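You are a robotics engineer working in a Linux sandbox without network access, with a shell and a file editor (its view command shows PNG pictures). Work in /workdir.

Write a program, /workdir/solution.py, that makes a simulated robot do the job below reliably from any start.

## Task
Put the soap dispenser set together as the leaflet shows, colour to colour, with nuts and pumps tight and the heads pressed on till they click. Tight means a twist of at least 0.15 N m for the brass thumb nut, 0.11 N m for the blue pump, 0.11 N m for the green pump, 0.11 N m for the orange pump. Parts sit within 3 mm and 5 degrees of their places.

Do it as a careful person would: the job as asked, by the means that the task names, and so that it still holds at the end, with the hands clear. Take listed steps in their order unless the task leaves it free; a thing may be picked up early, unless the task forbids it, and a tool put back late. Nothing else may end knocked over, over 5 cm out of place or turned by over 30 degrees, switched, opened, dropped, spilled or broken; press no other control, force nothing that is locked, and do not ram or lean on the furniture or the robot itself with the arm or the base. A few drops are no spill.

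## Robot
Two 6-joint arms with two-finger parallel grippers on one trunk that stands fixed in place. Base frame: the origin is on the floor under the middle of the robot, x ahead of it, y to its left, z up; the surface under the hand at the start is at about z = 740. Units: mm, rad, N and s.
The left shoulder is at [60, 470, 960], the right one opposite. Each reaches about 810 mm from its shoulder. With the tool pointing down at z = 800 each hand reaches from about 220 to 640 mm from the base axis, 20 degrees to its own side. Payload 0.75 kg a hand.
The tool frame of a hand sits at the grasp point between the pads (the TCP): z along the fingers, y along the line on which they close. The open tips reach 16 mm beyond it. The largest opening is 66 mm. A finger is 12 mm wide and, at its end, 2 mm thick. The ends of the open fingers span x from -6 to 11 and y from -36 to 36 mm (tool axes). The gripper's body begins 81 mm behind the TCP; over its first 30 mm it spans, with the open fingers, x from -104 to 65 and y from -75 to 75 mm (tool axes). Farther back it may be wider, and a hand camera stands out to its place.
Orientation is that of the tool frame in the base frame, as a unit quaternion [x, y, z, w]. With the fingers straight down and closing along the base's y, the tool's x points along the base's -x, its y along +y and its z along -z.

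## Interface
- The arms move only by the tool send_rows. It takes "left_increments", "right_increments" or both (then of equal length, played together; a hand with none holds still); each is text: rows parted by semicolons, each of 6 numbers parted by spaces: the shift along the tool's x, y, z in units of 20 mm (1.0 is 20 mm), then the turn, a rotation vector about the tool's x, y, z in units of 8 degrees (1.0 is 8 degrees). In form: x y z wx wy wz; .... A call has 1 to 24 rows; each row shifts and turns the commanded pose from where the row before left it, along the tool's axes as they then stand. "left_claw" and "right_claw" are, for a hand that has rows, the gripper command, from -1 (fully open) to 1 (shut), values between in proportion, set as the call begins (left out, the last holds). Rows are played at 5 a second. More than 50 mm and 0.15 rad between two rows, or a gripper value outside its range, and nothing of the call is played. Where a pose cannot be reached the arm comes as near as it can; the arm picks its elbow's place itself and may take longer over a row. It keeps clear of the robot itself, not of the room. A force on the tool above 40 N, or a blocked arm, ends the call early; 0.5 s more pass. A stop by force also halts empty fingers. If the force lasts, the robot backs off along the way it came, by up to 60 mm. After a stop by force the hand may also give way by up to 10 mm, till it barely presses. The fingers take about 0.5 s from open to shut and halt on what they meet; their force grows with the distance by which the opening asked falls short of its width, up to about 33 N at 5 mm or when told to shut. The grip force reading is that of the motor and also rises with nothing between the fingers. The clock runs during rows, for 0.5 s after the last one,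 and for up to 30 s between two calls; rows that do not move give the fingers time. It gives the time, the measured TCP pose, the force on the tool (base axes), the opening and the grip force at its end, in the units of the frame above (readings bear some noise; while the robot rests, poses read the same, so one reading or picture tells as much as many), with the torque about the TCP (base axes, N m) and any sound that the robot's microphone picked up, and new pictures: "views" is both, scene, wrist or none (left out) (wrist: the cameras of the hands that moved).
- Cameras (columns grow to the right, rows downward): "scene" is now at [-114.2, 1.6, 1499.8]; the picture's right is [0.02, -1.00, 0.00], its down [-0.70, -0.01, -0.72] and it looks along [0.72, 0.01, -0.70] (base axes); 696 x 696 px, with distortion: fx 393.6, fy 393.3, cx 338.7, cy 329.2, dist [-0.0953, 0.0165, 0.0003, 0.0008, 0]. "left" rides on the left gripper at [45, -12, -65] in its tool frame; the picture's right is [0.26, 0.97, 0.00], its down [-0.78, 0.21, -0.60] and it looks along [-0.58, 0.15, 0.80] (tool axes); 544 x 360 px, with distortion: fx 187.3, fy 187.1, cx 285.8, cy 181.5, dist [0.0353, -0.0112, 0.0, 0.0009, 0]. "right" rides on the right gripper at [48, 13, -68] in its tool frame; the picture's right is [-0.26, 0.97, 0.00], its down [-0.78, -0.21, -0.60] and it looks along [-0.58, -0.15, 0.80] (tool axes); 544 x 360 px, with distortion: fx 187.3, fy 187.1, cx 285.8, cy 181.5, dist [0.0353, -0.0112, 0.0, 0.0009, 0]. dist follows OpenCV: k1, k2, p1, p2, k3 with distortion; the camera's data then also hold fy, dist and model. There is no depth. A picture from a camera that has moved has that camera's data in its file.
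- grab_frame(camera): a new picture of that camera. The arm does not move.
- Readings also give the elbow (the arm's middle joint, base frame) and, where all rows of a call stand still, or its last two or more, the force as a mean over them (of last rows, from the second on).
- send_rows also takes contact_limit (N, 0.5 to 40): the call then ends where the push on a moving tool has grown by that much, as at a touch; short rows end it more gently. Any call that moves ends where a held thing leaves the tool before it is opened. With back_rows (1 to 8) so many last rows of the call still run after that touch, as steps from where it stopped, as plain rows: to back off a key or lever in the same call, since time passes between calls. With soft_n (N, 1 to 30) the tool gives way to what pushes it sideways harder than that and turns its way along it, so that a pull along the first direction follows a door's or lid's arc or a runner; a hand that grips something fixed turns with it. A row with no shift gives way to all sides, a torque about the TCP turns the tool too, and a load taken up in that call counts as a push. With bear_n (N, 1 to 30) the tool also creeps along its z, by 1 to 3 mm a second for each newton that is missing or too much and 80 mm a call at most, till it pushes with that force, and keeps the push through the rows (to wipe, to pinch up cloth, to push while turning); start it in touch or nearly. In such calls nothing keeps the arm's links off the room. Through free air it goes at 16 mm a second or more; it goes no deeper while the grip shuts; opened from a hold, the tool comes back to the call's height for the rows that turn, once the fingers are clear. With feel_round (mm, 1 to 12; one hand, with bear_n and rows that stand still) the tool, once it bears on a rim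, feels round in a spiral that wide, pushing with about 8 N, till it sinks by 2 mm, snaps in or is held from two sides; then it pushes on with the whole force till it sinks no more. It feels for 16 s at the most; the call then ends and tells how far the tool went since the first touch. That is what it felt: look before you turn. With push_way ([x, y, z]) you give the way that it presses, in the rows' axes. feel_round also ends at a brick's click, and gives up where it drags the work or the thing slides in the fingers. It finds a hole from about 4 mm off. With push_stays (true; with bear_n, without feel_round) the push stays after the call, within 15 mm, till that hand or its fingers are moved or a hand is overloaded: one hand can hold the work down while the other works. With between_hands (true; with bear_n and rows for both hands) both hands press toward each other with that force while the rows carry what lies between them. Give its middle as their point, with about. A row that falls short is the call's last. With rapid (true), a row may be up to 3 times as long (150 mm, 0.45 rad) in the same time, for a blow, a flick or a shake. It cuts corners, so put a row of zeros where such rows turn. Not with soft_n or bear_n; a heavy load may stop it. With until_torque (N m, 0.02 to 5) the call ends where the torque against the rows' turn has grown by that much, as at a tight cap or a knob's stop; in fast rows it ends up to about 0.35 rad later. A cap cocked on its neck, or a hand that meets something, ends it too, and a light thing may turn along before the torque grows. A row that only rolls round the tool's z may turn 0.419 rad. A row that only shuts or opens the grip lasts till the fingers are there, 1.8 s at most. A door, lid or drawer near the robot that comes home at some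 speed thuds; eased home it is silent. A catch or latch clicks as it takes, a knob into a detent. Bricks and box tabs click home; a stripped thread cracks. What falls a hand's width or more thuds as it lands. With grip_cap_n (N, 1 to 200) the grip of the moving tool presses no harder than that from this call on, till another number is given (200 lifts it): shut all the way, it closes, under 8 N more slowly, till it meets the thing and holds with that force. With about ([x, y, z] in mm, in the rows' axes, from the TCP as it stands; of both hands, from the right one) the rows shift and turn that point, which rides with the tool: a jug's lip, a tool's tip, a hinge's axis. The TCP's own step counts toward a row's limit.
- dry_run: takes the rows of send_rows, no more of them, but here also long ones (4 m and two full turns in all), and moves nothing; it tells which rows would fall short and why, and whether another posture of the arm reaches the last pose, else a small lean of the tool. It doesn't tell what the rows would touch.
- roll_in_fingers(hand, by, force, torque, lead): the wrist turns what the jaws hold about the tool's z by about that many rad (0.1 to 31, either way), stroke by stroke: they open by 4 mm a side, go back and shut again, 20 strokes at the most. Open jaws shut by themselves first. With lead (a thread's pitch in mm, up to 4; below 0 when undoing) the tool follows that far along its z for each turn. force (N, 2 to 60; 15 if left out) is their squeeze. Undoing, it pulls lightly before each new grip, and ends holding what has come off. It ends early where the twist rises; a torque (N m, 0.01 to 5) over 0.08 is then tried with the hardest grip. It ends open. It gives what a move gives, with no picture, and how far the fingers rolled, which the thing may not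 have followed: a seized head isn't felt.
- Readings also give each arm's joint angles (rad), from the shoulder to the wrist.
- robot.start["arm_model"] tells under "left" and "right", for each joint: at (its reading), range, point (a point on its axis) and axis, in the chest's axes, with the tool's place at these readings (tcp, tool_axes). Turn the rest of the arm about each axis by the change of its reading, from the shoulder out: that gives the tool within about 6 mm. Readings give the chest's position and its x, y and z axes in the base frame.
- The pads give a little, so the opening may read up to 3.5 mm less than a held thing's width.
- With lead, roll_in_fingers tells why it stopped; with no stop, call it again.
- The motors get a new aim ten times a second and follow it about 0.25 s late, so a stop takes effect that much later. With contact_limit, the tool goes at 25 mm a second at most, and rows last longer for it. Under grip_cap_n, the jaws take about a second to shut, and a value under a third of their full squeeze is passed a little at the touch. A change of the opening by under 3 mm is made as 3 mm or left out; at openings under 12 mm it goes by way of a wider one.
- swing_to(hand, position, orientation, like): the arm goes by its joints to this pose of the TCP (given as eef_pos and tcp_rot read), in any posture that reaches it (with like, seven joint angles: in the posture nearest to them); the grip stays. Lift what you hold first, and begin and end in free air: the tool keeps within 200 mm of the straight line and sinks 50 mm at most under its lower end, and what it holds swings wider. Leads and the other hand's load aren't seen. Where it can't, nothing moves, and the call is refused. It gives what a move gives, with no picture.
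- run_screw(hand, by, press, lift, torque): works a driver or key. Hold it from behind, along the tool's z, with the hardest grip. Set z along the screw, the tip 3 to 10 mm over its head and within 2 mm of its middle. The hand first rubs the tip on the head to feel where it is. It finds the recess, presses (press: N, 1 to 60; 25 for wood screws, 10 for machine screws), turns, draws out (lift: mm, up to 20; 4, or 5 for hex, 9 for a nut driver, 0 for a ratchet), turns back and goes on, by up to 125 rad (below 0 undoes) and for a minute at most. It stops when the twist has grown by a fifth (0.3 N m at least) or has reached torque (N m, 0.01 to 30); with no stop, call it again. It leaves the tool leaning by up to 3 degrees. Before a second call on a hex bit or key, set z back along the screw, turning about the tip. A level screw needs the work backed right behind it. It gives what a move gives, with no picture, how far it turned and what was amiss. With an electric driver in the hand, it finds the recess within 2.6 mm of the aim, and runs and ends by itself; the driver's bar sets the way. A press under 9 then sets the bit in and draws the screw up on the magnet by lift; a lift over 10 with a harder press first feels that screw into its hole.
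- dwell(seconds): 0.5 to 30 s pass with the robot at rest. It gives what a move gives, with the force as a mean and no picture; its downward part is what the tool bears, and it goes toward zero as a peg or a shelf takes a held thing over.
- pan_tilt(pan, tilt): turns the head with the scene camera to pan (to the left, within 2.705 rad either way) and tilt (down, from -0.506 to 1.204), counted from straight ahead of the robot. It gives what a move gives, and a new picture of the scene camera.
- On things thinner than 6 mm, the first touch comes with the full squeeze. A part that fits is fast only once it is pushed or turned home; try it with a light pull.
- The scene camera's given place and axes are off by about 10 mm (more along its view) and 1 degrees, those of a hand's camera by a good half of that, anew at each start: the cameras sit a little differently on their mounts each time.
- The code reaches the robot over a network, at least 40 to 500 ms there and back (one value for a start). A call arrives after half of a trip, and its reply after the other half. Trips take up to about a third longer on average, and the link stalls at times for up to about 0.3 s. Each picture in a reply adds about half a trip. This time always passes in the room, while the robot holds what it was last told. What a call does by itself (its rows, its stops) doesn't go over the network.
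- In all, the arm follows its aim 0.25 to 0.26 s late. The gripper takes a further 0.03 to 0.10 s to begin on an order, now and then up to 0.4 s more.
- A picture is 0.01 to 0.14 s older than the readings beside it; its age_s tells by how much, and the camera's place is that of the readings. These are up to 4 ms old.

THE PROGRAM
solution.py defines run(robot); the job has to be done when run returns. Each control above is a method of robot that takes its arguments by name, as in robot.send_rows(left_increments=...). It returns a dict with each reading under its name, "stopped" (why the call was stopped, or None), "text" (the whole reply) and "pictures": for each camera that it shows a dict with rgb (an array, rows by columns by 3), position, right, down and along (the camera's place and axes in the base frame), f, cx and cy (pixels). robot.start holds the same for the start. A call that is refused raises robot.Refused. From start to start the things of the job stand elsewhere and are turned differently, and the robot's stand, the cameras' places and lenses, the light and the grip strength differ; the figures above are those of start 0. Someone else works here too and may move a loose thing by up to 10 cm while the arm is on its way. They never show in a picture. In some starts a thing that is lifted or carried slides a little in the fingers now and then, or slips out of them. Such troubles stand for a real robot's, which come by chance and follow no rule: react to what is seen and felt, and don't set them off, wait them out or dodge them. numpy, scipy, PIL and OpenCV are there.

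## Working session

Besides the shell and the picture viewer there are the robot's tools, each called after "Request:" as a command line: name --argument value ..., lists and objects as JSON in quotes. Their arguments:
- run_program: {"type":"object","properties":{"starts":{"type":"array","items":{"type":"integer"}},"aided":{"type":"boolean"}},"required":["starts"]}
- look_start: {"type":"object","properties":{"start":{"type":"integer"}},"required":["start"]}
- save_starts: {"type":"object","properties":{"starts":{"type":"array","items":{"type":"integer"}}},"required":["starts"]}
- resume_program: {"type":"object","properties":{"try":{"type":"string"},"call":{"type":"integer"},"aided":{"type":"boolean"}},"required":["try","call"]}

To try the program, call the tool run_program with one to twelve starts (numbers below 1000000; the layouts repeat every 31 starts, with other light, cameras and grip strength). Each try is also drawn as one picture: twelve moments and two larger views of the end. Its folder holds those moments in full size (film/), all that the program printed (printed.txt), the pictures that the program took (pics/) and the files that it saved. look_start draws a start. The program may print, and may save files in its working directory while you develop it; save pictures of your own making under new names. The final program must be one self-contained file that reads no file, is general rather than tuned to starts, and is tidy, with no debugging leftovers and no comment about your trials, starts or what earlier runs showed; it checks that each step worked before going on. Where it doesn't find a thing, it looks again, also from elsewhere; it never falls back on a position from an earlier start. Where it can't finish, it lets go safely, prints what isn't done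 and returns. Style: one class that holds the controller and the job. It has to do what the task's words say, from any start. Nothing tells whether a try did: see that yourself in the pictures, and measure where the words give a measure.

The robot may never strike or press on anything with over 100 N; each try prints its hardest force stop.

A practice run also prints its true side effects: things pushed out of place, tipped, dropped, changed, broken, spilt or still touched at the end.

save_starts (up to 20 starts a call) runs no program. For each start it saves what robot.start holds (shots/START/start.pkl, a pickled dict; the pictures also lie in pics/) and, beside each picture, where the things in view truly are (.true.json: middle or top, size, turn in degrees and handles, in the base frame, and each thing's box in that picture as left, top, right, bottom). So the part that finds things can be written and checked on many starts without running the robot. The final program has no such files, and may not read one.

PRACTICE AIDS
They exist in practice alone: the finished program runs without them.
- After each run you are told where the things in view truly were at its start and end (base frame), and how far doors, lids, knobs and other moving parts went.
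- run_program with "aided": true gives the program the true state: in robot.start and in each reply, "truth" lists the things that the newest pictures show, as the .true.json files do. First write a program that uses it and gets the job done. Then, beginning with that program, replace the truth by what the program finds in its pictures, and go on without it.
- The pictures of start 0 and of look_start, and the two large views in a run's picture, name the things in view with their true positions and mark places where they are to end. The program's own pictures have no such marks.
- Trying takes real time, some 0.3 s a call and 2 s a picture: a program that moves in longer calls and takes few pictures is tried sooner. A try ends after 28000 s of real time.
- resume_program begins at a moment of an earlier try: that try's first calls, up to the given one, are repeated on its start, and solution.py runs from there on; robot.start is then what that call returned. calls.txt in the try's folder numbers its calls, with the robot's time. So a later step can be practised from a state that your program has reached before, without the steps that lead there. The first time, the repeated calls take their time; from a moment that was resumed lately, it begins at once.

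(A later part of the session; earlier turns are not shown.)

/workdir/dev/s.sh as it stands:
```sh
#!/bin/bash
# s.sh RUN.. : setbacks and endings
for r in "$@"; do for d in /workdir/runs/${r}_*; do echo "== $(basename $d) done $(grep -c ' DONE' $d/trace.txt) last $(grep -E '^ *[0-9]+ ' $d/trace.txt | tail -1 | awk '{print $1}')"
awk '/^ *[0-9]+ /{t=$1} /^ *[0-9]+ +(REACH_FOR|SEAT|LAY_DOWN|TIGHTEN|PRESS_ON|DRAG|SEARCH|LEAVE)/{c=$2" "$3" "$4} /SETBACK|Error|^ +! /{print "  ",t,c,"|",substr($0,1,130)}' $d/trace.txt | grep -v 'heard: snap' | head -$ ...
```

Request:
run_program --starts '[117,118,121,122,103,104,105,123]' --aided true

```text
start 117: the program ran to its end; ended at 2529 s after 1261 calls; force stops 0; side effects: none; picture: runs/061_start117/film.png
truly, at the start (base frame, mm): neck bar middle [286.0, 146.0, 759.0], turned -100.0 degrees; blue dispenser bottle middle [387.0, 418.0, 800.0], turned -83.0 degrees; green dispenser bottle middle [293.0, 402.0, 800.0], turned -110.0 degrees; orange dispenser bottle middle [330.0, 583.0, 800.0], turned 60.0 degrees; brass thumb nut middle [609.0, 307.0, 748.0], turned -55.0 degrees; brass thumb nut middle [498.0, 517.0, 748.0], turned -139.0 degrees; blue pump middle [442.0, -279.0, 758.0], turned -85.0 degrees; blue pump head middle [384.0, 153.0, 751.0], turned 62.0 degrees; green pump middle [539.0, -279.0, 754.0], turned -161.0 degrees; green pump head middle [333.0, -182.0, 763.0], turned 96.0 degrees; orange pump middle [580.0, 151.0, 754.0], turned 62.0 degrees; orange pump head middle [593.0, -122.0, 751.0], turned -162.0 degrees; peg board middle [344.0, -159.0, 752.0], turned -87.0 degrees; pump holder middle [488.0, -160.0, 794.0], turned -102.0 degrees; bar rest middle [286.0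, 146.0, 748.0], turned -100.0 degrees; dispenser stand middle [468.0, 150.0, 803.0], turned -90.0 degrees
truly, at the end (base frame, mm): neck bar middle [467.0, 152.0, 850.0], turned -90.0 degrees; blue dispenser bottle middle [467.0, 234.0, 810.0], turned -91.0 degrees; green dispenser bottle middle [467.0, 151.0, 810.0], turned 90.0 degrees; orange dispenser bottle middle [469.0, 65.0, 810.0], turned -91.0 degrees; brass thumb nut middle [469.0, 7.0, 862.0], turned -97.0 degrees; brass thumb nut middle [467.0, 293.0, 862.0], turned 78.0 degrees; blue pump middle [467.0, 234.0, 826.0], turned 18.0 degrees; blue pump head middle [456.0, 234.0, 893.0], turned -90.0 degrees; green pump middle [467.0, 151.0, 826.0], turned 28.0 degrees; green pump head middle [456.0, 151.0, 893.0], turned -90.0 degrees; orange pump middle [469.0, 65.0, 826.0], turned -21.0 degrees; orange pump head middle [457.0, 64.0, 893.0], turned -89.0 degrees
12 done; real 2827

start 118: the program ran to its end; ended at 2282 s after 1171 calls; force stops 0; side effects: none; picture: runs/061_start118/film.png
truly, at the start (base frame, mm): neck bar middle [409.0, -35.0, 759.0], turned -92.0 degrees; blue dispenser bottle middle [391.0, 456.0, 800.0], turned 53.0 degrees; green dispenser bottle middle [566.0, 452.0, 800.0], turned -69.0 degrees; orange dispenser bottle middle [448.0, 297.0, 800.0], turned 153.0 degrees; brass thumb nut middle [542.0, 265.0, 748.0], turned 108.0 degrees; brass thumb nut middle [309.0, 346.0, 748.0], turned -31.0 degrees; blue pump middle [591.0, -465.0, 754.0], turned -122.0 degrees; blue pump head middle [671.0, -96.0, 751.0], turned 82.0 degrees; green pump middle [524.0, -377.0, 754.0], turned -27.0 degrees; green pump head middle [291.0, -149.0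, 751.0], turned 156.0 degrees; orange pump middle [628.0, -205.0, 754.0], turned 45.0 degrees; orange pump head middle [475.0, -294.0, 751.0], turned -138.0 degrees; peg board middle [425.0, -346.0, 752.0], turned -71.0 degrees; bar rest middle [409.0, -35.0, 748.0], turned -92.0 degrees; dispenser stand middle [518.0, 50.0, 803.0], turned -90.0 degrees; pump holder middle [560.0, -310.0, 794.0], turned -71.0 degrees
truly, at the end (base frame, mm): neck bar middle [519.0, 50.0, 850.0], turned -89.0 degrees; blue dispenser bottle middle [517.0, 136.0, 810.0], turned 91.0 degrees; green dispenser bottle middle [519.0, 50.0, 810.0], turned -90.0 degrees; orange dispenser bottle middle [520.0, -34.0, 810.0], turned 90.0 degrees; brass thumb nut middle [520.0, -92.0, 862.0], turned 165.0 degrees; brass thumb nut middle [517.0, 194.0, 862.0], turned -13.0 degrees; blue pump middle [517.0, 136.0, 826.0], turned -6.0 degrees; blue pump head middle [506.0, 136.0, 893.0], turned -89.0 degrees; green pump middle [519.0, 50.0, 826.0], turned 21.0 degrees; green pump head middle [508.0, 50.0, 893.0], turned -89.0 degrees; orange pump middle [520.0, -34.0, 826.0], turned -9.0 degrees; orange pump head middle [509.0, -34.0, 893.0], turned -92.0 degrees; peg board middle [425.0, -346.0, 752.0], turned -71.0 degrees
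12 done; real 2529

start 121: the program ran to its end; ended at 2203 s after 1239 calls; force stops 0; side effects: none; picture: runs/061_start121/film.png
truly, at the start (base frame, mm): neck bar middle [363.0, 26.0, 759.0], turned -97.0 degrees; blue dispenser bottle middle [539.0, 343.0, 800.0], turned 14.0 degrees; green dispenser bottle middle [362.0, 246.0, 800.0], turned -50.0 degrees; orange dispenser bottle middle [565.0, 251.0, 800.0], turned -140.0 degrees; brass thumb nut middle [602.0, 418.0, 748.0], turned -145.0 degrees; brass thumb nut middle [621.0, 357.0, 748.0], turned -22.0 degrees; blue pump middle [521.0, -393.0, 754.0], turned -9.0 degrees; blue pump head middle [236.0, -197.0, 751.0], turned -167.0 degrees; green pump middle [552.0, 47.0, 754.0], turned -125.0 degrees; green pump head middle [429.0, -427.0, 751.0], turned -156.0 degrees; orange pump middle [314.0, -317.0, 755.0], turned 13.0 degrees; orange pump head middle [437.0, -350.0, 751.0], turned -93.0 degrees; bar rest middle [363.0, 26.0, 748.0], turned -97.0 degrees; peg board middle [386.0, -325.0, 752.0], turned -80.0 degrees; pump holder middle [525.0, -312.0, 794.0], turned -80.0 degrees; dispenser stand middle [468.0, 0.0, 803.0], turned -90.0 degrees
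truly, at the end (base frame, mm): neck bar middle [465.0, -2.0, 850.0], turned -91.0 degrees; blue dispenser bottle middle [465.0, 84.0, 810.0], turned -92.0 degrees; green dispenser bottle middle [464.0, -1.0, 810.0], turned -91.0 degrees; orange dispenser bottle middle [464.0, -86.0, 810.0], turned -90.0 degrees; brass thumb nut middle [465.0, 143.0, 862.0], turned 76.0 degrees; brass thumb nut middle [463.0, -143.0, 862.0], turned -2.0 degrees; blue pump middle [465.0, 84.0, 826.0], turned 20.0 degrees; blue pump head middle [453.0, 84.0, 893.0], turned -90.0 degrees; green pump middle [464.0, -1.0, 826.0], turned 40.0 degrees; green pump head middle [453.0, -1.0, 893.0], turned -91.0 degrees; orange pump middle [464.0, -86.0, 826.0], turned -3.0 degrees; orange pump head middle [452.0, -86.0, 893.0], turned -91.0 degrees
12 done; real 2533

start 122: the program ran to its end; ended at 2415 s after 1115 calls; force stops 0; side effects: none; picture: runs/061_start122/film.png
truly, at the start (base frame, mm): neck bar middle [286.0, 48.0, 759.0], turned -83.0 degrees; blue dispenser bottle middle [488.0, 226.0, 800.0], turned 37.0 degrees; green dispenser bottle middle [325.0, 275.0, 800.0], turned 78.0 degrees; orange dispenser bottle middle [377.0, 437.0, 800.0], turned 128.0 degrees; brass thumb nut middle [378.0, 64.0, 748.0], turned -110.0 degrees; brass thumb nut middle [539.0, 373.0, 748.0], turned 127.0 degrees; blue pump middle [458.0, -509.0, 754.0], turned 148.0 degrees; blue pump head middle [275.0, -301.0, 751.0], turned 12.0 degrees; green pump middle [571.0, 32.0, 754.0], turned -88.0 degrees; green pump head middle [385.0, -124.0, 751.0], turned -73.0 degrees; orange pump middle [577.0, -329.0, 754.0], turned 3.0 degrees; orange pump head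 middle [570.0, -114.0, 751.0], turned 133.0 degrees; peg board middle [348.0, -310.0, 752.0], turned -90.0 degrees; bar rest middle [286.0, 48.0, 748.0], turned -83.0 degrees; dispenser stand middle [468.0, 0.0, 803.0], turned -90.0 degrees; pump holder middle [454.0, -365.0, 794.0], turned -101.0 degrees
truly, at the end (base frame, mm): neck bar middle [465.0, 1.0, 850.0], turned -90.0 degrees; blue dispenser bottle middle [466.0, 85.0, 810.0], turned 91.0 degrees; green dispenser bottle middle [464.0, -1.0, 810.0], turned -90.0 degrees; orange dispenser bottle middle [465.0, -84.0, 810.0], turned -89.0 degrees; brass thumb nut middle [463.0, -143.0, 862.0], turned 133.0 degrees; brass thumb nut middle [466.0, 143.0, 862.0], turned 27.0 degrees; blue pump middle [466.0, 85.0, 826.0], turned 22.0 degrees; blue pump head middle [454.0, 85.0, 893.0], turned -89.0 degrees; green pump middle [464.0, -1.0, 826.0], turned 10.0 degrees; green pump head middle [453.0, -1.0, 893.0], turned -89.0 degrees; orange pump middle [465.0, -84.0, 826.0], turned -20.0 degrees; orange pump head middle [453.0, -85.0, 893.0], turned -89.0 degrees; pump holder middle [454.0, -365.0, 794.0], turned -101.0 degrees
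12 done; real 2700

start 103: the program ran to its end; ended at 1756 s after 963 calls; force stops 0; side effects: none; picture: runs/061_start103/film.png
truly, at the start (base frame, mm): neck bar middle [257.0, -29.0, 759.0], turned -87.0 degrees; blue dispenser bottle middle [360.0, 393.0, 800.0], turned 153.0 degrees; green dispenser bottle middle [405.0, 205.0, 800.0], turned 126.0 degrees; orange dispenser bottle middle [243.0, 328.0, 800.0], turned 67.0 degrees; brass thumb nut middle [542.0, 53.0, 748.0], turned -146.0 degrees; brass thumb nut middle [342.0, 76.0, 748.0], turned 179.0 degrees; blue pump middle [564.0, -78.0, 754.0], turned -40.0 degrees; blue pump head middle [317.0, -84.0, 751.0], turned 161.0 degrees; green pump middle [603.0, -311.0, 754.0], turned 17.0 degrees; green pump head middle [290.0, -439.0, 751.0], turned 163.0 degrees; orange pump middle [434.0, -363.0, 754.0], turned 93.0 degrees; orange pump head middle [402.0, -516.0, 751.0], turned 6.0 degrees; bar rest middle [257.0, -29.0, 748.0], turned -87.0 degrees; dispenser stand middle [418.0, -50.0, 803.0], turned -90.0 degrees; pump holder middle [508.0, -389.0, 794.0], turned -75.0 degrees; peg board middle [342.0, -418.0, 752.0], turned -80.0 degrees
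truly, at the end (base frame, mm): neck bar middle [419.0, -47.0, 850.0], turned -89.0 degrees; blue dispenser bottle middle [417.0, 36.0, 810.0], turned 89.0 degrees; green dispenser bottle middle [418.0, -47.0, 810.0], turned 92.0 degrees; orange dispenser bottle middle [419.0, -132.0, 810.0], turned -90.0 degrees; brass thumb nut middle [419.0, -191.0, 862.0], turned 113.0 degrees; brass thumb nut middle [416.0, 95.0, 862.0], turned 136.0 degrees; blue pump middle [417.0, 36.0, 826.0], turned -20.0 degrees; blue pump head middle [405.0, 36.0, 893.0], turned -89.0 degrees; green pump middle [418.0, -47.0, 826.0], turned -20.0 degrees; green pump head middle [406.0, -47.0, 893.0], turned -89.0 degrees; orange pump middle [419.0, -132.0, 826.0], turned -37.0 degrees; orange pump head middle [407.0, -132.0, 893.0], turned -89.0 degrees; pump holder middle [508.0, -389.0, 794.0], turned -75.0 degrees; peg board middle [342.0, -418.0, 752.0], turned -80.0 degrees
12 done; real 2171

start 104: the program ran to its end; ended at 952 s after 462 calls; force stops 0; side effects: none; picture: runs/061_start104/film.png
truly, at the start (base frame, mm): neck bar middle [353.0, 42.0, 759.0], turned -74.0 degrees; blue dispenser bottle middle [576.0, 191.0, 800.0], turned 151.0 degrees; green dispenser bottle middle [622.0, -24.0, 800.0], turned -19.0 degrees; orange dispenser bottle middle [458.0, 353.0, 800.0], turned 14.0 degrees; brass thumb nut middle [392.0, 288.0, 748.0], turned -172.0 degrees; brass thumb nut middle [484.0, 171.0, 748.0], turned 85.0 degrees; blue pump middle [454.0, -372.0, 754.0], turned 89.0 degrees; blue pump head middle [310.0, -246.0, 751.0], turned -100.0 degrees; green pump middle [487.0, -444.0, 754.0], turned -180.0 degrees; green pump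 head middle [633.0, -284.0, 751.0], turned -139.0 degrees; orange pump middle [681.0, -159.0, 754.0], turned -63.0 degrees; orange pump head middle [621.0, -368.0, 751.0], turned -47.0 degrees; bar rest middle [353.0, 42.0, 748.0], turned -74.0 degrees; dispenser stand middle [518.0, -50.0, 803.0], turned -90.0 degrees; peg board middle [398.0, -360.0, 752.0], turned -90.0 degrees; pump holder middle [538.0, -370.0, 794.0], turned -90.0 degrees
truly, at the end (base frame, mm): neck bar middle [353.0, 42.0, 759.0], turned -74.0 degrees; blue dispenser bottle middle [576.0, 191.0, 800.0], turned 151.0 degrees; green dispenser bottle middle [395.0, -172.0, 800.0], turned -130.0 degrees; orange dispenser bottle middle [630.0, -115.0, 763.0], turned 162.0 degrees; brass thumb nut middle [392.0, 288.0, 748.0], turned -172.0 degrees; brass thumb nut middle [484.0, 171.0, 748.0], turned 85.0 degrees; blue pump middle [454.0, -372.0, 754.0], turned 89.0 degrees; blue pump head middle [310.0, -246.0, 751.0], turned -100.0 degrees; green pump middle [487.0, -444.0, 754.0], turned -180.0 degrees; green pump head middle [633.0, -284.0, 751.0], turned -139.0 degrees; orange pump middle [709.0, -162.0, 754.0], turned 0.0 degrees; orange pump head middle [621.0, -368.0, 751.0], turned -47.0 degrees; pump holder middle [538.0, -370.0, 794.0], turned -90.0 degrees; peg board middle [398.0, -360.0, 752.0], turned -90.0 degrees
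0 done; real 1021

start 105: the program ran to its end; ended at 3154 s after 1757 calls; force stops 0; side effects: none; picture: runs/061_start105/film.png
truly, at the start (base frame, mm): neck bar middle [281.0, 126.0, 759.0], turned -95.0 degrees; blue dispenser bottle middle [527.0, 394.0, 800.0], turned 32.0 degrees; green dispenser bottle middle [566.0, 191.0, 800.0], turned 85.0 degrees; orange dispenser bottle middle [298.0, 460.0, 800.0], turned 16.0 degrees; brass thumb nut middle [389.0, -19.0, 748.0], turned -109.0 degrees; brass thumb nut middle [328.0, 372.0, 748.0], turned 106.0 degrees; blue pump middle [547.0, -188.0, 754.0], turned 136.0 degrees; blue pump head middle [583.0, -279.0, 751.0], turned 111.0 degrees; green pump middle [542.0, -88.0, 754.0], turned -113.0 degrees; green pump head middle [299.0, -310.0, 751.0], turned -111.0 degrees; orange pump middle [572.0, 71.0, 754.0], turned 50.0 degrees; orange pump head middle [311.0, -345.0, 751.0], turned 157.0 degrees; peg board middle [314.0, -156.0, 752.0], turned -114.0 degrees; bar rest middle [281.0, 126.0, 748.0], turned -95.0 degrees; dispenser stand middle [468.0, 100.0, 803.0], turned -90.0 degrees; pump holder middle [488.0, -220.0, 794.0], turned -90.0 degrees
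truly, at the end (base frame, mm): neck bar middle [490.0, 100.0, 850.0], turned -102.0 degrees; blue dispenser bottle middle [507.0, 184.0, 810.0], turned 79.0 degrees; green dispenser bottle middle [490.0, 100.0, 810.0], turned 77.0 degrees; orange dispenser bottle middle [472.0, 17.0, 810.0], turned 76.0 degrees; brass thumb nut middle [460.0, -39.0, 862.0], turned -79.0 degrees; brass thumb nut middle [519.0, 241.0, 862.0], turned -11.0 degrees; blue pump middle [507.0, 184.0, 826.0], turned 13.0 degrees; blue pump head middle [496.0, 186.0, 894.0], turned -102.0 degrees; green pump middle [490.0, 100.0, 826.0], turned 6.0 degrees; green pump head middle [479.0, 103.0, 893.0], turned -102.0 degrees; orange pump middle [472.0, 17.0, 826.0], turned -32.0 degrees; orange pump head middle [461.0, 20.0, 893.0], turned -103.0 degrees
12 done; real 3341

start 123: the program ran to its end; ended at 2027 s after 1020 calls; force stops 0; side effects: none; picture: runs/061_start123/film.png
truly, at the start (base frame, mm): neck bar middle [290.0, -33.0, 759.0], turned -99.0 degrees; blue dispenser bottle middle [576.0, 315.0, 800.0], turned 164.0 degrees; green dispenser bottle middle [285.0, 233.0, 800.0], turned 129.0 degrees; orange dispenser bottle middle [496.0, 463.0, 800.0], turned 160.0 degrees; brass thumb nut middle [367.0, 196.0, 748.0], turned 114.0 degrees; brass thumb nut middle [471.0, 256.0, 748.0], turned 77.0 degrees; blue pump middle [528.0, -469.0, 754.0], turned 137.0 degrees; blue pump head middle [430.0, -457.0, 751.0], turned -30.0 degrees; green pump middle [461.0, -400.0, 754.0], turned -88.0 degrees; green pump head middle [286.0, -351.0, 751.0], turned 58.0 degrees; orange pump middle [227.0, -209.0, 754.0], turned 88.0 degrees; orange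 pump head middle [552.0, -207.0, 751.0], turned -2.0 degrees; peg board middle [333.0, -338.0, 752.0], turned -102.0 degrees; pump holder middle [518.0, -395.0, 794.0], turned -102.0 degrees; bar rest middle [290.0, -33.0, 748.0], turned -99.0 degrees; dispenser stand middle [468.0, -50.0, 803.0], turned -90.0 degrees
truly, at the end (base frame, mm): neck bar middle [463.0, -50.0, 850.0], turned -90.0 degrees; blue dispenser bottle middle [463.0, 35.0, 810.0], turned 90.0 degrees; green dispenser bottle middle [463.0, -50.0, 810.0], turned -90.0 degrees; orange dispenser bottle middle [464.0, -135.0, 810.0], turned 87.0 degrees; brass thumb nut middle [463.0, -192.0, 862.0], turned -3.0 degrees; brass thumb nut middle [463.0, 94.0, 862.0], turned 54.0 degrees; blue pump middle [463.0, 35.0, 826.0], turned 2.0 degrees; blue pump head middle [451.0, 35.0, 893.0], turned -88.0 degrees; green pump middle [463.0, -50.0, 826.0], turned 1.0 degrees; green pump head middle [452.0, -50.0, 893.0], turned -90.0 degrees; orange pump middle [464.0, -135.0, 826.0], turned -16.0 degrees; orange pump head middle [452.0, -135.0, 893.0], turned -89.0 degrees; pump holder middle [518.0, -395.0, 794.0], turned -102.0 degrees
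12 done; real 2373
```

```bash
cd /workdir; N=14 dev/s.sh 061; cut -c1-150 runs/061_start104/trace.txt | head -90
```

```text
== 061_start103 done 12 last 1753
== 061_start104 done 0 last 938
   335 SEAT orange bottle | SETBACK the orange bottle has slipped in the fingers
   460 SEAT orange bottle | SETBACK the orange bottle has slipped in the fingers
   507 SEAT orange bottle | SETBACK the left arm stopped: stopped in row 1 (left hand): the held thing left the tool; the commanded pose is now the measured o
   792 SEARCH orange bottle | SETBACK the orange bottle is not to be found
   904 SEARCH green bottle | SETBACK the orange bottle can't be got at
   916 SEARCH green bottle | SETBACK the orange bottle can't be got at
   927 SEARCH green bottle | SETBACK the orange bottle can't be got at
   938 SEARCH green bottle | SETBACK the orange bottle can't be got at
== 061_start105 done 12 last 3152
   942 REACH_FOR right nut | SETBACK the fingers miss the right nut
   1172 REACH_FOR right nut | SETBACK the right arm stopped: stopped in row 17 (right hand): the held thing left the tool; the commanded pose is now the measure
   1450 SEAT blue pump | SETBACK the blue bottle isn't as it was
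   2013 LEAVE right orange | SETBACK the orange pump doesn't seem to sit right
   2402 REACH_FOR blue head | SETBACK the blue head isn't as it was
   2648 REACH_FOR green head | SETBACK the green head isn't in the fingers
== 061_start117 done 12 last 2525
   1891 LEAVE left orange | SETBACK the orange pump doesn't seem to sit right
   2428 SEAT orange head | SETBACK the orange head doesn't go in
== 061_start118 done 12 last 2278
   1877 LEAVE right orange | SETBACK the orange pump doesn't seem to sit right
== 061_start121 done 12 last 2200
   351 LAY_DOWN right right | SETBACK the neck bar has slipped in the fingers
   364 LAY_DOWN right  | SETBACK the neck bar has slipped in the fingers
   512 SEAT neck bar | SETBACK the neck bar has slipped in the fingers
   524 LAY_DOWN right right | SETBACK the neck bar has slipped in the fingers
   534 LAY_DOWN right  | SETBACK the neck bar has slipped in the fingers
   988 REACH_FOR right nut | SETBACK the right nut isn't as it was
   1494 REACH_FOR green pump | SETBACK there is no room to take the green pump that way
== 061_start122 done 12 last 2410
   513 SEAT neck bar | SETBACK the neck bar has slipped in the fingers
   569 LAY_DOWN right  | SETBACK the neck bar has slipped in the fingers
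   582 LAY_DOWN right  | SETBACK the neck bar has slipped in the fingers
   990 REACH_FOR right nut | SETBACK the right nut isn't as it was
== 061_start123 done 12 last 2025
 220 REACH_FOR orange bottle left c6 w22 tilt59 e1.51
 257  refit orange bottle 0.79/0.3 d [ 0.9 -4.3  0.2] err [-0.7 -3.5  0.4] l1/0
 259  refit orange bottle 0.83/0.1 d [0.6 1.7 0.9] err [-0.1 -1.5  1.3] l0/0
 259  refit left nut 0.47/-0.0 d [0. 0. 0.] err [-1.3 -0.3  0.5] l0/0
 264 grip 0.61/0.8 gap 20.3 d [-0.4  0.3  0.2] [ 0. -1.  1.] err [-0.8 -2.8  1.7] l0/0
 267 grip 0.74/0.5 gap 20.3 d [ 9.2 -0.   5.3] [ 1. -2.  2.] err [-0.5 -4.8  1.4] l3/0
 267 SEAT orange bottle left c6 w22 tilt57 e0.60
 280  grip 0.74/0.3 gap 20.3 d [ 0.1  0.1 -0.2] [ 0.  0. -0.] err [ 3.7 -1.8 -1.9] l1/3
 280  refit stand 0.13/-0.4 d [0. 0. 0.] err [ 1.2  1.  -0.3] l0/0
 280  PEEK left stand
 284   grip 0.79/0.3 gap 20.3 d [-0.1  0.1  0.3] [ 0. -0. -0.] err [ 3.9 -2.9 -1.5] l0/3
 286  refit stand 0.60/-0.2 d [-1.2 -0.9 -0.3] err [-0.   0.1 -0.5] l0/0
 289  grip 0.71/0.3 gap 20.3 d [ 0.1  0.  -0.1] [-0. -0. -0.] err [ 4.3 -2.1 -2.4] l0/3
 289  refit stand 0.62/-0.1 d [0.2 1.1 0.1] err [ 0.1  1.1 -0.4] l0/0
 294  peck [ 4.2 -2.3 18.6]
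 299  peck [ 4.6 -1.9 18.5]
 304  peck [ 6.  -3.9 18.2]
 309  peck [ 8.  -1.2 17.8]
 312  grip 0.73/0.1 gap 20.3 d [-0.7 -0.  -0.8] [ 0.  7. -1.] err [ 4.1 -2.  -1.9] l7/10
 312  refit stand 0.66/-0.1 d [0.1 0.8 0.4] err [ 0.3  2.  -0. ] l0/0
 317  peck [ 4.8 -3.3 21.7]
 322  peck [ 6.  -4.9 21.1]
 327  peck [ 5.2  0.3 21.3]
 333  peck [ 5.9 -4.2 21.4]
 335  grip 0.76/-0.1 gap 20.3 d [ 1.7 -0.2  0.7] [4. 5. 1.] err [ 5.3 -2.6 -0.9] l6/11
SETBACK the orange bottle has slipped in the fingers
 338 RECOVER
 341  SEARCH stand
 372   found stand [ 1.1  0.7 -0.2] l0/0
 372 SEAT orange bottle left c6 w22 tilt68 e0.77
 382  grip 0.78/-0.1 gap 20.3 d [ 0.2 -0.  -0.1] [-0. -0. -0.] err [ 5.2 -2.3 -1.6] l0/5
 382  refit stand 0.06/-0.0 d [0. 0. 0.] err [ 1.1  0.7 -0.2] l0/0
 382  PEEK left stand
 385   grip 0.83/-0.1 gap 20.3 d [ 0.1 -0.  -0.2] [0. 0. 0.] err [ 4.9 -1.7 -1.4] l0/5
 387  refit stand 0.36/-0.5 d [0. 0. 0.] err [ 1.1  0.7 -0.2] l0/0
 391  grip 0.78/-0.1 gap 20.3 d [-0.1  0.   0.3] [0. 0. 0.] err [ 4.8 -2.  -1.1] l0/5
 391  refit stand 0.64/-0.6 d [-1.8  2.1  0.1] err [-0.7  2.8 -0.2] l0/0
 396  peck [ 3.  -1.9 19.3]
 401  peck [ 3.5 -1.7 19.4]
 406  peck [ 4.9 -3.3 19. ]
 412  peck [ 3.9 -1.1 19.2]
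 414  grip 0.72/-0.1 gap 20.3 d [-0.1 -0.3 -1.7] [0. 1. 0.] err [ 5.9 -2.3 -1.4] l1/9
 414  refit stand 0.65/-0.4 d [ 0.5 -0.   0.1] err [-0.2  2.8 -0. ] l0/0
 419  peck [ 2.  -2.5 19.7]
 424  peck [ 4.7 -4.3 19.2]
 429  peck [ 2.3  1.1 19.4]
 434  peck [ 1.9 -4.  20. ]
 436  grip 0.73/0.2 gap 20.3 d [-1.2  0.3  2.9] [3. 5. 0.] err [ 6.7 -2.1 -1.2] l5/11
 436  refit stand 0.64/-0.7 d [-0.1  2.1  0.8] err [-0.2  5.   0.7] l0/0
 442  peck [ 6.3 -0.  19.1]
 447  peck [ 1.  -1.2 19.6]
 452  peck [ 6.1 -5.4 18.7]
 457  peck [ 4.6  0.8 19. ]
 460  grip 0.80/0.5 gap 20.3 d [-1.   0.3  1.7] [1. 6. 1.] err [ 6.5 -1.5 -1.1] l6/9
SETBACK the orange bottle has slipped in the fingers
 462 RECOVER
 464  SEARCH stand
 491   found stand [ 1.2  1.  -0.2] l0/0
 491 SEAT orange bottle left c8 w22 tilt80 e0.82
 501  grip 0.79/0.6 gap 20.3 d [ 0.  -0.1  0.2] [0. 0. 0.] err [ 6.5 -1.1 -0.5] l0/4
 501  refit stand 0.03/0.1 d [0. 0. 0.] err [ 1.2  1.  -0.2] l0/0
 501  PEEK left stand
 504   grip 0.80/0.6 gap 20.3 d [ 0.1  0.  -0.2] [-0. -0. -0.] err [ 5.7 -1.8 -0.5] l0/4
 507  refit stand 0.03/0.1 d [0. 0. 0.] err [ 1.2  1.  -0.2] l0/0
SETBACK the left arm stopped: stopped in row 1 (left hand): the held thing left the tool; the commanded pose is now the measured one
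 509 RECOVER
 518  SEARCH stand
 562   found stand [ 1.2  0.5 -0.1] l0/0
 562  SEARCH orange bottle
 587   refit stand 0.80/0.0 d [-0.4  0.5 -0.3] err [ 0.8  1.1 -0.4] l0/0
 587   refit orange bottle 0.05/-0.2 d [0. 0. 0.] err [-110.4  -19.5   47.2] l0/91
 587   refit orange bottle 0.03/-0.2 d [0. 0. 0.] err [-110.2  -19.6  100.2] l0/91
 676   refit stand 0.76/0.0 d [ 0.1 -0.   0.2] err [ 0.9  1.  -0.1] l0/0
 676   refit orange bottle 0.00/0.0 d [0. 0. 0.] err [-110.9  -18.9   47. ] l0/91
 676   refit orange bottle 0.00/0.0 d [0. 0. 0.] err [-110.2  -19.6  100.2] l0/91
 792   refit stand 0.76/0.0 d [ 0.  0. -0.] err ?
 792   refit orange bottle 0.00/0.0 d [0. 0. 0.] err [-110.8  -19.    47.2] l0/91
 792   refit orange bottle 0.00/0.0 d [0. 0. 0.] err [-110.2  -19.6  100.2] l0/91
SETBACK the orange bottle is not to be found
 792 RECOVER
 814  SEARCH orange bottle
 836   refit stand 0.79/0.1 d [-0.   0.1 -0.5] err [ 0.9  1.1 -0.7] l0/0
 836   refit orange bottle 0.02/-0.3 d [0. 0. 0.] err [-110.8  -19.    47.2] l0/91
 836   refit orange bottle 0.05/1.1 d [0. 0. 0.] err [-110.2  -19.6  100.2] l0/91
 836   found orange bottle [18.6 56.2  0.2] l90/91
 836 MAKE_WAY orange bottle
 836  REACH_FOR green bottle right c6 w22 tilt51 e1.00
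 858   refit green bottle 0.90/-0.5 d [ 1.9  3.9 -0.8] err [ 0.5 -0.1  1.1] l1/0
 860   refit green bottle 0.94/-0.2 d [ 1.4  1.7 -1.4] err [ 2.   1.4 -0.3] l1/0
 860   refit orange bottle 0.29/0.1 d [0. 0. 0.] err [18.6 56.2  0.2] l90/91
```

```bash
cd /workdir && cat dev/p.py dev/v.py; grep -n "" runs/061_start104/calls.txt | sed -n '95,125p' | cut -c1-140; ls runs/061_start104/pics | wc -l;  ls runs/061_start104/pics | sed -n '100,110p'
```

```text
import cv2,numpy as np,glob,sys
run,a,b=sys.argv[1],int(sys.argv[2]),int(sys.argv[3]); num=lambda f:int(f.split('/')[-1].split('_')[0])
fs=[f for f in sorted(glob.glob('/workdir/runs/%s*/pics/*.png'%run),key=num) if a<=num(f)<=b and 'scene' not in f][:6]
ims=[cv2.putText(cv2.imread(f),f.split('/')[-1],(5,20),0,.6,(0,255,255),2) for f in fs]; ims+=[0*ims[0]]*(len(ims)%2)
cv2.imwrite('/workdir/v/m.png',np.vstack([np.hstack(ims[i:i+2]) for i in range(0,len(ims),2)]))
exec(open('/workdir/dev/off.py').read())
SHI={**SHAPES,'leaflet':LEAFLET,'rest':REST}
def state(run,tag='end'):
    d=pickle.load(open(sorted(glob.glob('/workdir/runs/'+run+'*/state_*'+tag+'*.pkl'))[-1],'rb'))
    for t in d['things'].values(): t.shape=SHI[t.shape]
    return Record(**d)
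def logs(run):
    Lg=load(run); thaw([e['view'] for e in Lg]); return Lg
def pic(e,scale=1.0,crop=False):
    v=e['view']; tag='%.0f %s %s %.2f'%(e['time'],e['tag'],e['shape'],e['share'])
    return draw(v,SHI[e['shape']],e['T'],size=crop,pad=30,tag=tag) if crop else overlay(v,[(SHI[e['shape']],e['T'])],scale,tag)
if __name__=='__main__' and len(sys.argv)>2 and sys.argv[0].endswith('v.py'):
    # v.py RUN 'python filter on e' [crop px] [max]
    Lg=[e for e in logs(sys.argv[1]) if eval(sys.argv[2],dict(e=e,t=e['time'],**e))]; crop=int(sys.argv[3]) if len(sys.argv)>3 else 0
    Lg=Lg[-int(sys.argv[4]) if len(sys.argv)>4 else -6:]; grid([pic(e,1.0,crop) for e in Lg],min(len(Lg),1200//crop if crop else 2))
95:95 170.6 s swing_to
96:96 171.6 s send_rows
97:97 174.2 s swing_to
98:98 176.6 s swing_to
99:99 177.6 s send_rows
100:100 179.1 s swing_to
101:101 180.1 s send_rows
102:102 181.5 s send_rows
103:103 184.4 s swing_to
104:104 186.3 s swing_to
105:105 187.3 s send_rows
106:106 189.9 s swing_to
107:107 190.9 s send_rows
108:108 192.5 s swing_to
109:109 193.5 s send_rows
110:110 195.3 s swing_to
111:111 196.3 s send_rows
112:112 197.6 s swing_to
113:113 198.6 s send_rows
114:114 200.4 s swing_to
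115:115 201.4 s send_rows
116:116 204.2 s swing_to
117:117 206.8 s swing_to
118:118 207.8 s send_rows
119:119 209.4 s swing_to
120:120 210.4 s send_rows
121:121 212.5 s swing_to
122:122 213.5 s send_rows
123:123 216.3 s swing_to
124:124 217.3 s send_rows
125:125 218.6 s swing_to
306
167_left.png
172_left.json
172_left.png
175_left.json
175_left.png
178_left.json
178_left.png
185_left.json
185_left.png
193_left.json
193_left.png
```

```bash
cd /workdir && for d in runs/05[2457]_* runs/061_*; do awk -v d=$(basename $d) '/(REACH_FOR|SEAT|LAY_DOWN|PRESS_ON|FACE_FRONT|PEEK)/{k=$2" "$3" "$4} / peck /{k="peck"} / grip /{s=$0; gsub(/[\[\]]/," ",s); split(s,a," "); m=sqrt(a[7]^2+a[8]^2+a[9]^2); r=sqrt(a[10]^2+a[11]^2+a[12]^2); if ((m>4||r>6) && k!="peck") print d, k, substr($0,1,110)}' $d/trace.txt; done | sed 's/  */ /g' | cut -c1-170
```

```text
052_start64 REACH_FOR green pump 1312 grip 0.83/0.4 gap 28.4 d [ 0.7 0.1 -1.6] [ 1. -7. 2.] err [ 0.5 0.6 -0.1] l67/66
052_start64 FACE_FRONT blue head 1808 grip 0.65/0.5 gap 24.4 d [-0.7 0. -0.1] [-0. -9. -0.] err [-1.9 2.7 -1.4] l9/8
052_start65 REACH_FOR blue pump 1158 grip 0.32/-0.0 gap 3.0 d [0.6 2.6 5.5] [-0. 0. -0.] err [12.6 0.8 -6.3] l87/88
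052_start67 REACH_FOR green pump 1558 grip 0.45/-0.2 gap 4.2 d [-1.9 -0.2 -7.1] [ 8. 3. -4.] err [ 3.9 -0.5 1.6] l97/86
052_start69 PEEK left blue 1238 grip 0.44/0.6 gap 28.4 d [-2.8 -0.5 3.9] [ 0. -3. -2.] err [-4.8 -1.9 -1.2] l6/6
052_start70 REACH_FOR green pump 1814 grip 0.86/0.9 gap 2.9 d [ 1.3 -0.7 -1.5] [ -2. 1. -19.] err [ 9.5 12.7 0.1] l84/88
052_start70 REACH_FOR blue head 2655 grip 0.63/-0.0 gap 24.5 d [-1.2 -0.3 -0.6] [-6. 0. -7.] err [ 5.7 12.8 1. ] l0/1
052_start70 REACH_FOR blue head 2682 grip 0.53/-0.8 gap 24.3 d [-3.3 -0.1 6.2] [-1. -4. -4.] err [12. 11.5 -1.1] l5/1
054_start68 SEAT orange bottle 241 grip 0.72/-1.5 gap 19.0 d [3.5 0.2 3.5] [-2. 1. -4.] err [2. 6.1 0.7] l1/1
054_start68 SEAT neck bar 344 grip 0.83/0.1 gap 41.4 d [ 2.5 -0.3 3.6] [ 1. 1. -1.] err [ 1.6 7.4 -0.5] l1/1
054_start71 REACH_FOR blue bottle 292 grip 0.56/-1.2 gap 19.1 d [-5.7 0.3 5.1] [0. 4. 0.] err [-0.9 -5.3 -1.6] l4/1
054_start71 REACH_FOR blue pump 983 grip 0.65/0.3 gap 28.9 d [ 0.6 -0.1 2. ] [ 0. -13. -0.] err [ 3.2 -1. -4.2] l75/78
054_start72 REACH_FOR blue pump 1098 grip 0.85/0.2 gap 28.8 d [-3.3 -0.1 -3.7] [ 0. 0. -0.] err [ 5.7 -5.1 -1.1] l89/89
054_start72 LAY_DOWN left c3 1599 grip 0.33/0.9 gap 22.0 d [-2.2 -0.1 2.1] [-0. -3. -8.] err [ 15.3 -15.3 31.7] l135/75
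054_start73 LAY_DOWN left c7 544 grip 0.73/-0.4 gap 18.9 d [ 0.4 -2.1 -2.6] [-18. 8. -11.] err [ 0.8 -0.7 -5. ] l8/10
054_start73 REACH_FOR green pump 1791 grip 0.91/0.4 gap 3.0 d [5.1 1.1 4.4] [-1. 33. 3.] err [ 1.9 1.3 -0.9] l122/124
054_start74 SEAT blue bottle 346 grip 0.65/1.5 gap 20.5 d [ 5.5 -0.2 -6.5] [ 2. -4. 10.] err [-6. -7.5 4.6] l4/1
054_start74 SEAT blue pump 1229 grip 0.50/0.4 gap 28.9 d [-4.4 0.4 5. ] [-0. -3. 0.] err [ 3.1 -4.3 1.7] l2/1
054_start74 SEAT blue pump 1307 grip 0.45/0.2 gap 29.6 d [-1.1 -0.7 0.6] [ 2. 14. -1.] err [-4.2 -2.5 -2. ] l14/15
054_start75 SEAT neck bar 484 grip 0.75/0.2 gap 41.4 d [1.2 0. 3.9] [-0. 0. 0.] err [ 2. -4.7 0.2] l1/1
054_start75 SEAT green pump 1745 grip 0.39/-0.9 gap 28.6 d [-2.7 -0.5 1.9] [ 1. -8. 1.] err [ 3.5 -4.8 0.6] l8/5
054_start75 REACH_FOR green head 2532 grip 0.66/0.3 gap 24.4 d [-0.5 0.3 -0.6] [ -5. 1. -10.] err [ 3.3 -3.8 -0.4] l1/2
054_start77 SEAT orange bottle 444 grip 0.67/-0.7 gap 18.3 d [10.8 -0.6 -4.2] [ 3. -16. 12.] err [ 4.1 -5.2 1.3] l18/17
054_start77 PEEK left stand 644 grip 0.87/-0.0 gap 41.4 d [ 4.2 -1.5 0.1] [ 1. 1. -1.] err [ 5.1 -3. 2.1] l2/0
055_start78 REACH_FOR orange bottle 286 grip 0.85/-1.1 gap 19.3 d [-5.6 1.2 5.6] [1. 4. 2.] err [13.1 -5.4 -2.9] l4/0
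055_start80 REACH_FOR green bottle 276 grip 0.75/-0.8 gap 19.2 d [-5.7 1.4 6.8] [1. 4. 2.] err [ 1.4 3.1 -5.2] l4/0
055_start80 LAY_DOWN left left 1409 grip 0.51/0.8 gap 10.6 d [-0.7 5.2 0.6] [-2. 5. -2.] err [0.6 4. 1.9] l94/88
055_start83 REACH_FOR blue head 2089 grip 0.73/-0.3 gap 24.6 d [-1.9 -2.2 3.7] [ 0. 1. -2.] err [-2.4 1.2 -4. ] l1/0
055_start84 REACH_FOR orange pump 1597 grip 0.35/0.1 gap 2.8 d [-5. -3.5 -0.1] [ 3. -4. -9.] err [ 4. -3.2 5.9] l85/88
057_start116 REACH_FOR green pump 1355 grip 0.43/0.0 gap 3.6 d [ 0.2 -0.4 0.3] [-0. -0. 22.] err [ 3.7 -5.3 -2.6] l100/80
057_start116 LAY_DOWN right right 1368 grip 0.34/0.2 gap 2.8 d [-1.3 4.7 -1.9] [-1. -4. -5.] err [ 2.1 -4. 3. ] l85/82
057_start116 REACH_FOR green head 2056 grip 0.69/0.2 gap 24.4 d [-0.5 -0.1 1.2] [-4. 2. -6.] err [ 6. -2. 1.6] l2/2
057_start86 REACH_FOR blue bottle 252 grip 0.69/-0.2 gap 20.5 d [ 4.7 -0.8 0. ] [ 1. -6. -4.] err [ 5.8 -5.7 2.6] l7/1
057_start86 REACH_FOR blue bottle 310 grip 0.68/1.2 gap 20.8 d [-1.5 1.4 10.1] [-0. -1. 0.] err [ 8.3 -3.2 -10.9] l2/0
057_start86 REACH_FOR blue bottle 425 grip 0.79/0.2 gap 20.5 d [2.3 0.2 3.7] [ 0. -2. 1.] err [ 6.2 -4.4 -5.8] l1/2
057_start86 REACH_FOR blue bottle 484 grip 0.82/0.1 gap 20.5 d [1.5 0.4 5.2] [-0. -3. 0.] err [ 6.6 -5.1 -5.5] l1/1
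057_start86 REACH_FOR blue bottle 546 grip 0.72/1.0 gap 20.5 d [-2.8 1.5 9.2] [-0. 1. 2.] err [ 8.3 -4.1 -10.6] l2/0
057_start86 REACH_FOR blue bottle 607 grip 0.68/0.8 gap 20.5 d [-2.1 1.6 6.7] [-0. 0. 2.] err [ 7.1 -3.4 -9.6] l1/1
057_start86 REACH_FOR blue bottle 667 grip 0.66/0.9 gap 20.5 d [-2. 1.6 7.9] [-0. 0. 3.] err [ 7.7 -3.9 -9.8] l1/1
057_start86 REACH_FOR blue bottle 728 grip 0.72/1.4 gap 20.5 d [-2.8 1.7 9.9] [-0. 1. 1.] err [ 8.7 -3.6 -12. ] l2/0
057_start86 REACH_FOR blue bottle 788 grip 0.71/0.8 gap 20.5 d [-1.6 1.2 8.9] [ 0. -0. 1.] err [ 7.1 -4.3 -8.9] l1/0
057_start86 REACH_FOR blue bottle 910 grip 0.76/0.9 gap 20.5 d [-1.4 -0. 6. ] [-1. 1. 0.] err [ 8. -3.3 -7.4] l1/1
057_start86 REACH_FOR blue bottle 1143 grip 0.61/0.2 gap 20.5 d [-0.1 1.1 4.4] [0. 0. 2.] err [ 6.2 -4.3 -6.6] l2/0
057_start86 REACH_FOR blue bottle 1201 grip 0.78/0.8 gap 20.5 d [-2. 0.8 7.5] [-0. 1. 1.] err [ 6.8 -3.5 -7.2] l0/0
057_start86 REACH_FOR blue bottle 1260 grip 0.58/1.6 gap 21.0 d [-2.3 0.1 8. ] [-1. 1. 2.] err [ 8.7 -4.7 -10.3] l1/1
057_start86 REACH_FOR blue bottle 1379 grip 0.66/1.1 gap 21.0 d [-0.5 0.3 4.8] [-1. 0. 1.] err [ 7.1 -4.5 -7.6] l0/1
057_start86 REACH_FOR blue bottle 1504 grip 0.59/-0.8 gap 19.0 d [-2.7 0.8 6.7] [-0. 2. 2.] err [ 6.6 -5.5 -8.8] l2/1
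057_start86 REACH_FOR blue bottle 1621 grip 0.75/0.8 gap 20.5 d [-2.7 0.9 7.6] [-0. 1. 2.] err [ 6.8 -2.6 -8.3] l0/1
057_start86 REACH_FOR blue bottle 1680 grip 0.62/-0.8 gap 19.2 d [ 0.7 -0.7 6.3] [-1. -1. -0.] err [ 4.9 -4.9 -5.3] l1/1
057_start86 REACH_FOR blue bottle 1742 grip 0.70/0.7 gap 21.0 d [-2. 1.2 6.4] [-0. 1. 3.] err [ 6.6 -2.8 -8.9] l1/0
057_start86 REACH_FOR blue bottle 1837 grip 0.81/-0.2 gap 20.5 d [-0.3 -0. 4.9] [ 0. -1. -0.] err [ 7.4 -4.4 -5.5] l1/1
057_start86 REACH_FOR blue bottle 1902 grip 0.75/-0.2 gap 20.5 d [ 0.8 -0. 4.8] [ 1. -2. -1.] err [ 5.2 -5.3 -4.4] l2/0
057_start86 REACH_FOR blue bottle 1966 grip 0.77/-0.2 gap 20.8 d [0.6 0.2 5.3] [ 2. -2. -2.] err [ 5.2 -5.5 -5.9] l2/1
057_start86 REACH_FOR blue bottle 2024 grip 0.89/-0.9 gap 19.5 d [-5.6 0.9 12.4] [-0. 3. 1.] err [ 6.7 -1.6 -10. ] l3/0
057_start86 REACH_FOR blue bottle 2082 grip 0.79/0.9 gap 20.5 d [-1.4 0.7 6.5] [-0. 0. 1.] err [ 7.2 -3.4 -9.8] l1/0
057_start86 REACH_FOR blue bottle 2143 grip 0.71/0.9 gap 20.5 d [-2. 1.1 7.4] [-0. 0. 1.] err [ 6.6 -1.7 -11.4] l1/0
057_start86 REACH_FOR blue bottle 2200 grip 0.73/0.8 gap 20.5 d [-2.1 0.9 8.5] [-0. 0. 1.] err [ 7.1 -1.5 -10.7] l1/0
057_start86 REACH_FOR blue bottle 2260 grip 0.74/0.7 gap 20.5 d [-1.7 0.9 8.4] [0. 0. 1.] err [ 6.2 -2. -11.3] l1/0
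057_start86 REACH_FOR blue bottle 2318 grip 0.75/0.7 gap 20.5 d [-1.7 1.1 8. ] [-0. 0. 2.] err [ 6.4 -2.3 -10.6] l1/0
057_start86 REACH_FOR blue bottle 2374 grip 0.74/0.7 gap 20.5 d [-2.6 1. 8.3] [0. 1. 1.] err [ 6.9 -2.3 -10.8] l1/0
057_start88 REACH_FOR blue bottle 292 grip 0.59/-1.3 gap 19.3 d [-4.3 0.6 3.7] [-3. 4. -4.] err [ 4.2 9. -1. ] l4/0
057_start88 SEAT green head 1778 grip 0.83/0.2 gap 24.4 d [-0.2 0.8 -0. ] [9. 0. 9.] err [3.2 8. 1. ] l1/2
057_start89 LAY_DOWN right right 1256 grip 0.42/0.6 gap 10.6 d [-3.9 -3.8 -3.6] [ 1. 11. 2.] err [-1.6 -4.1 12.7] l100/87
057_start89 LAY_DOWN right 1263 grip 0.88/0.7 gap 10.6 d [2.3 3.5 5.9] [ -0. -12. -3.] err [-6.2 -4.6 0.8] l90/89
057_start89 LAY_DOWN right right 1272 grip 0.30/0.6 gap 10.6 d [-1. 4.6 -1.2] [ 7. 2. -5.] err [-7. 0.6 4.4] l91/87
057_start90 REACH_FOR neck bar 402 grip 0.64/-0.1 gap 41.5 d [-7. -3. 1.5] [ 2. 35. 7.] err [ 7.5 13.4 1.3] l35/1
057_start90 SEAT blue pump 1283 grip 0.31/0.4 gap 28.7 d [-0.8 -0.1 1.4] [ 2. -10. 3.] err [ 4.8 9.3 -1.3] l10/10
057_start90 PEEK right blue 1364 grip 0.35/0.4 gap 28.7 d [-2.5 -0.2 0.3] [ 1. 9. -3.] err [11.4 11.4 -1.4] l4/9
057_start92 REACH_FOR right nut 808 grip 0.70/0.1 gap 24.8 d [ 1.8 0.3 -5.6] [-1. 1. -1.] err [ 4.4 -2.4 4.6] l1/0
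057_start92 REACH_FOR blue head 2096 grip 0.46/-0.4 gap 14.8 d [-2.9 0.5 2. ] [21. -1. -4.] err [ 4.9 -3.4 1.3] l88/69
057_start92 REACH_FOR blue head 2099 grip 0.61/-0.5 gap 14.8 d [ 1.5 -0.9 2.4] [ -1. -21. -0.] err [ 6.2 -4.8 1.7] l67/69
057_start92 SEAT orange head 2350 grip 0.74/0.6 gap 24.5 d [ 0.7 -0.3 -2.9] [-6. 8. -5.] err [ 1.3 -6.1 3.5] l9/3
061_start104 REACH_FOR orange bottle 267 grip 0.74/0.5 gap 20.3 d [ 9.2 -0. 5.3] [ 1. -2. 2.] err [-0.5 -4.8 1.4] l3/0
061_start105 REACH_FOR green head 2686 grip 0.70/0.0 gap 24.4 d [-1.3 -0.5 7. ] [2. 5. 1.] err [ -8.9 -3.4 -12.4] l5/180
061_start121 REACH_FOR neck bar 344 grip 0.48/0.1 gap 41.2 d [-2.1 -1.8 -2.1] [-1. 12. -2.] err [5.7 6.8 8.1] l12/1
061_start121 LAY_DOWN right right 351 grip 0.60/0.2 gap 41.2 d [4. 2.3 7.4] [-6. 27. 1.] err [ 4.8 6.9 -1. ] l28/13
061_start121 LAY_DOWN right 364 grip 0.45/0.1 gap 41.2 d [-4. -5.3 -1.4] [13. 0. 2.] err [10.2 9.9 1.9] l39/1
061_start121 LAY_DOWN right 369 grip 0.51/0.1 gap 41.2 d [-1.8 3.2 -0.9] [-3. -1. 9.] err [ 7.3 10.5 3.5] l39/1
061_start121 REACH_FOR neck bar 439 grip 0.61/-0.0 gap 41.4 d [-0.4 -3.8 4.2] [ 4. 16. 4.] err [ 7.3 8.6 -5.2] l16/1
061_start121 SEAT neck bar 512 grip 0.61/0.2 gap 41.4 d [-1. 2.5 -1.2] [-2. 28. -2.] err [1.8 9.4 1.6] l28/1
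061_start121 LAY_DOWN right right 524 grip 0.62/0.1 gap 41.4 d [ 0.5 -9.5 0.5] [7. 4. 4.] err [11.6 5.2 -0.9] l4/23
061_start121 LAY_DOWN right 534 grip 0.73/0.0 gap 41.4 d [-6.1 2. 0.3] [ 3. 13. 4.] err [10.5 12.3 0.4] l46/5
061_start122 LAY_DOWN right 569 grip 0.46/0.1 gap 41.4 d [ 0.6 -0. 0.4] [ 3. -25. 1.] err [ 1. 4.9 -3.7] l26/5
061_start122 LAY_DOWN right 582 grip 0.62/0.2 gap 41.4 d [ 4.7 -0.1 -4.1] [ 3. -30. 3.] err [ 1.9 0.3 -0.1] l4/4
061_start123 REACH_FOR blue bottle 324 grip 0.82/-0.8 gap 19.2 d [-0.2 -0. 6.6] [-2. 1. -5.] err [ 8.2 -5.4 -2.2] l2/0
061_start123 REACH_FOR right nut 786 grip 0.80/0.3 gap 24.8 d [ 1.5 0.4 -4.8] [1. 1. 1.] err [ 4.4 -3.5 4.7] l2/0
061_start123 REACH_FOR orange head 1911 grip 0.69/-0.0 gap 24.5 d [-1.7 0. -1.6] [ 3. 4. -16.] err [ 1. -5.4 -0.8] l5/2
```

```bash
cd /workdir && ls runs/061_start104/pics | grep -v json | tr '\n' ' ' | cut -c300-1000; echo; awk '$2>255 && $2<292' runs/061_start104/calls.txt | tr '\n' ';'; cat runs/061_start104/pics/167_left.json | head -c 700
```

```text
7_right.png 094_right.png 101_left.png 103_left.png 106_left.png 108_left.png 110_left.png 113_left.png 115_left.png 117_left.png 120_left.png 123_left.png 125_left.png 130_right.png 133_right.png 135_right.png 137_right.png 139_right.png 142_right.png 145_right.png 147_right.png 150_right.png 152_right.png 154_right.png 159_left.png 161_left.png 164_left.png 167_left.png 172_left.png 175_left.png 178_left.png 185_left.png 193_left.png 205_right.png 207_right.png 210_right.png 212_right.png 215_right.png 222_left.png 224_left.png 227_left.png 234_left.png 241_left.png 248_left.png 260_right.png 262_right.png 264_right.png 266_right.png 270_right.png 276_left.png 278_left.png 290_left.png 292_

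129 255.7 s swing_to;130 256.7 s send_rows;131 258.3 s send_rows;132 259.4 s send_rows;133 261.6 s send_rows;134 263.0 s send_rows;135 264.0 s send_rows;136 266.3 s send_rows;137 267.3 s send_rows;138 273.3 s swing_to;139 275.6 s swing_to;140 277.8 s swing_to;141 279.1 s swing_to;142 280.1 s send_rows;143 282.9 s send_rows;144 283.9 s send_rows;145 286.2 s send_rows;146 287.8 s send_rows;147 288.8 s send_rows;{"position": [495.2, 434.3, 900.9], "right": [0.904, -0.3963, -0.1606], "down": [0.1861, 0.0266, 0.9821], "along": [-0.3849, -0.9178, 0.0979], "f": 187.3, "cx": 285.8, "cy": 181.5, "fy": 187.1, "dist": [0.0353, -0.0112, 0.0, 0.0009, 0], "model": "radial", "age_s": 0.047}
```

```bash
cd /workdir && python dev/p.py 061_start104 161 178
```

```text
(no output)
```

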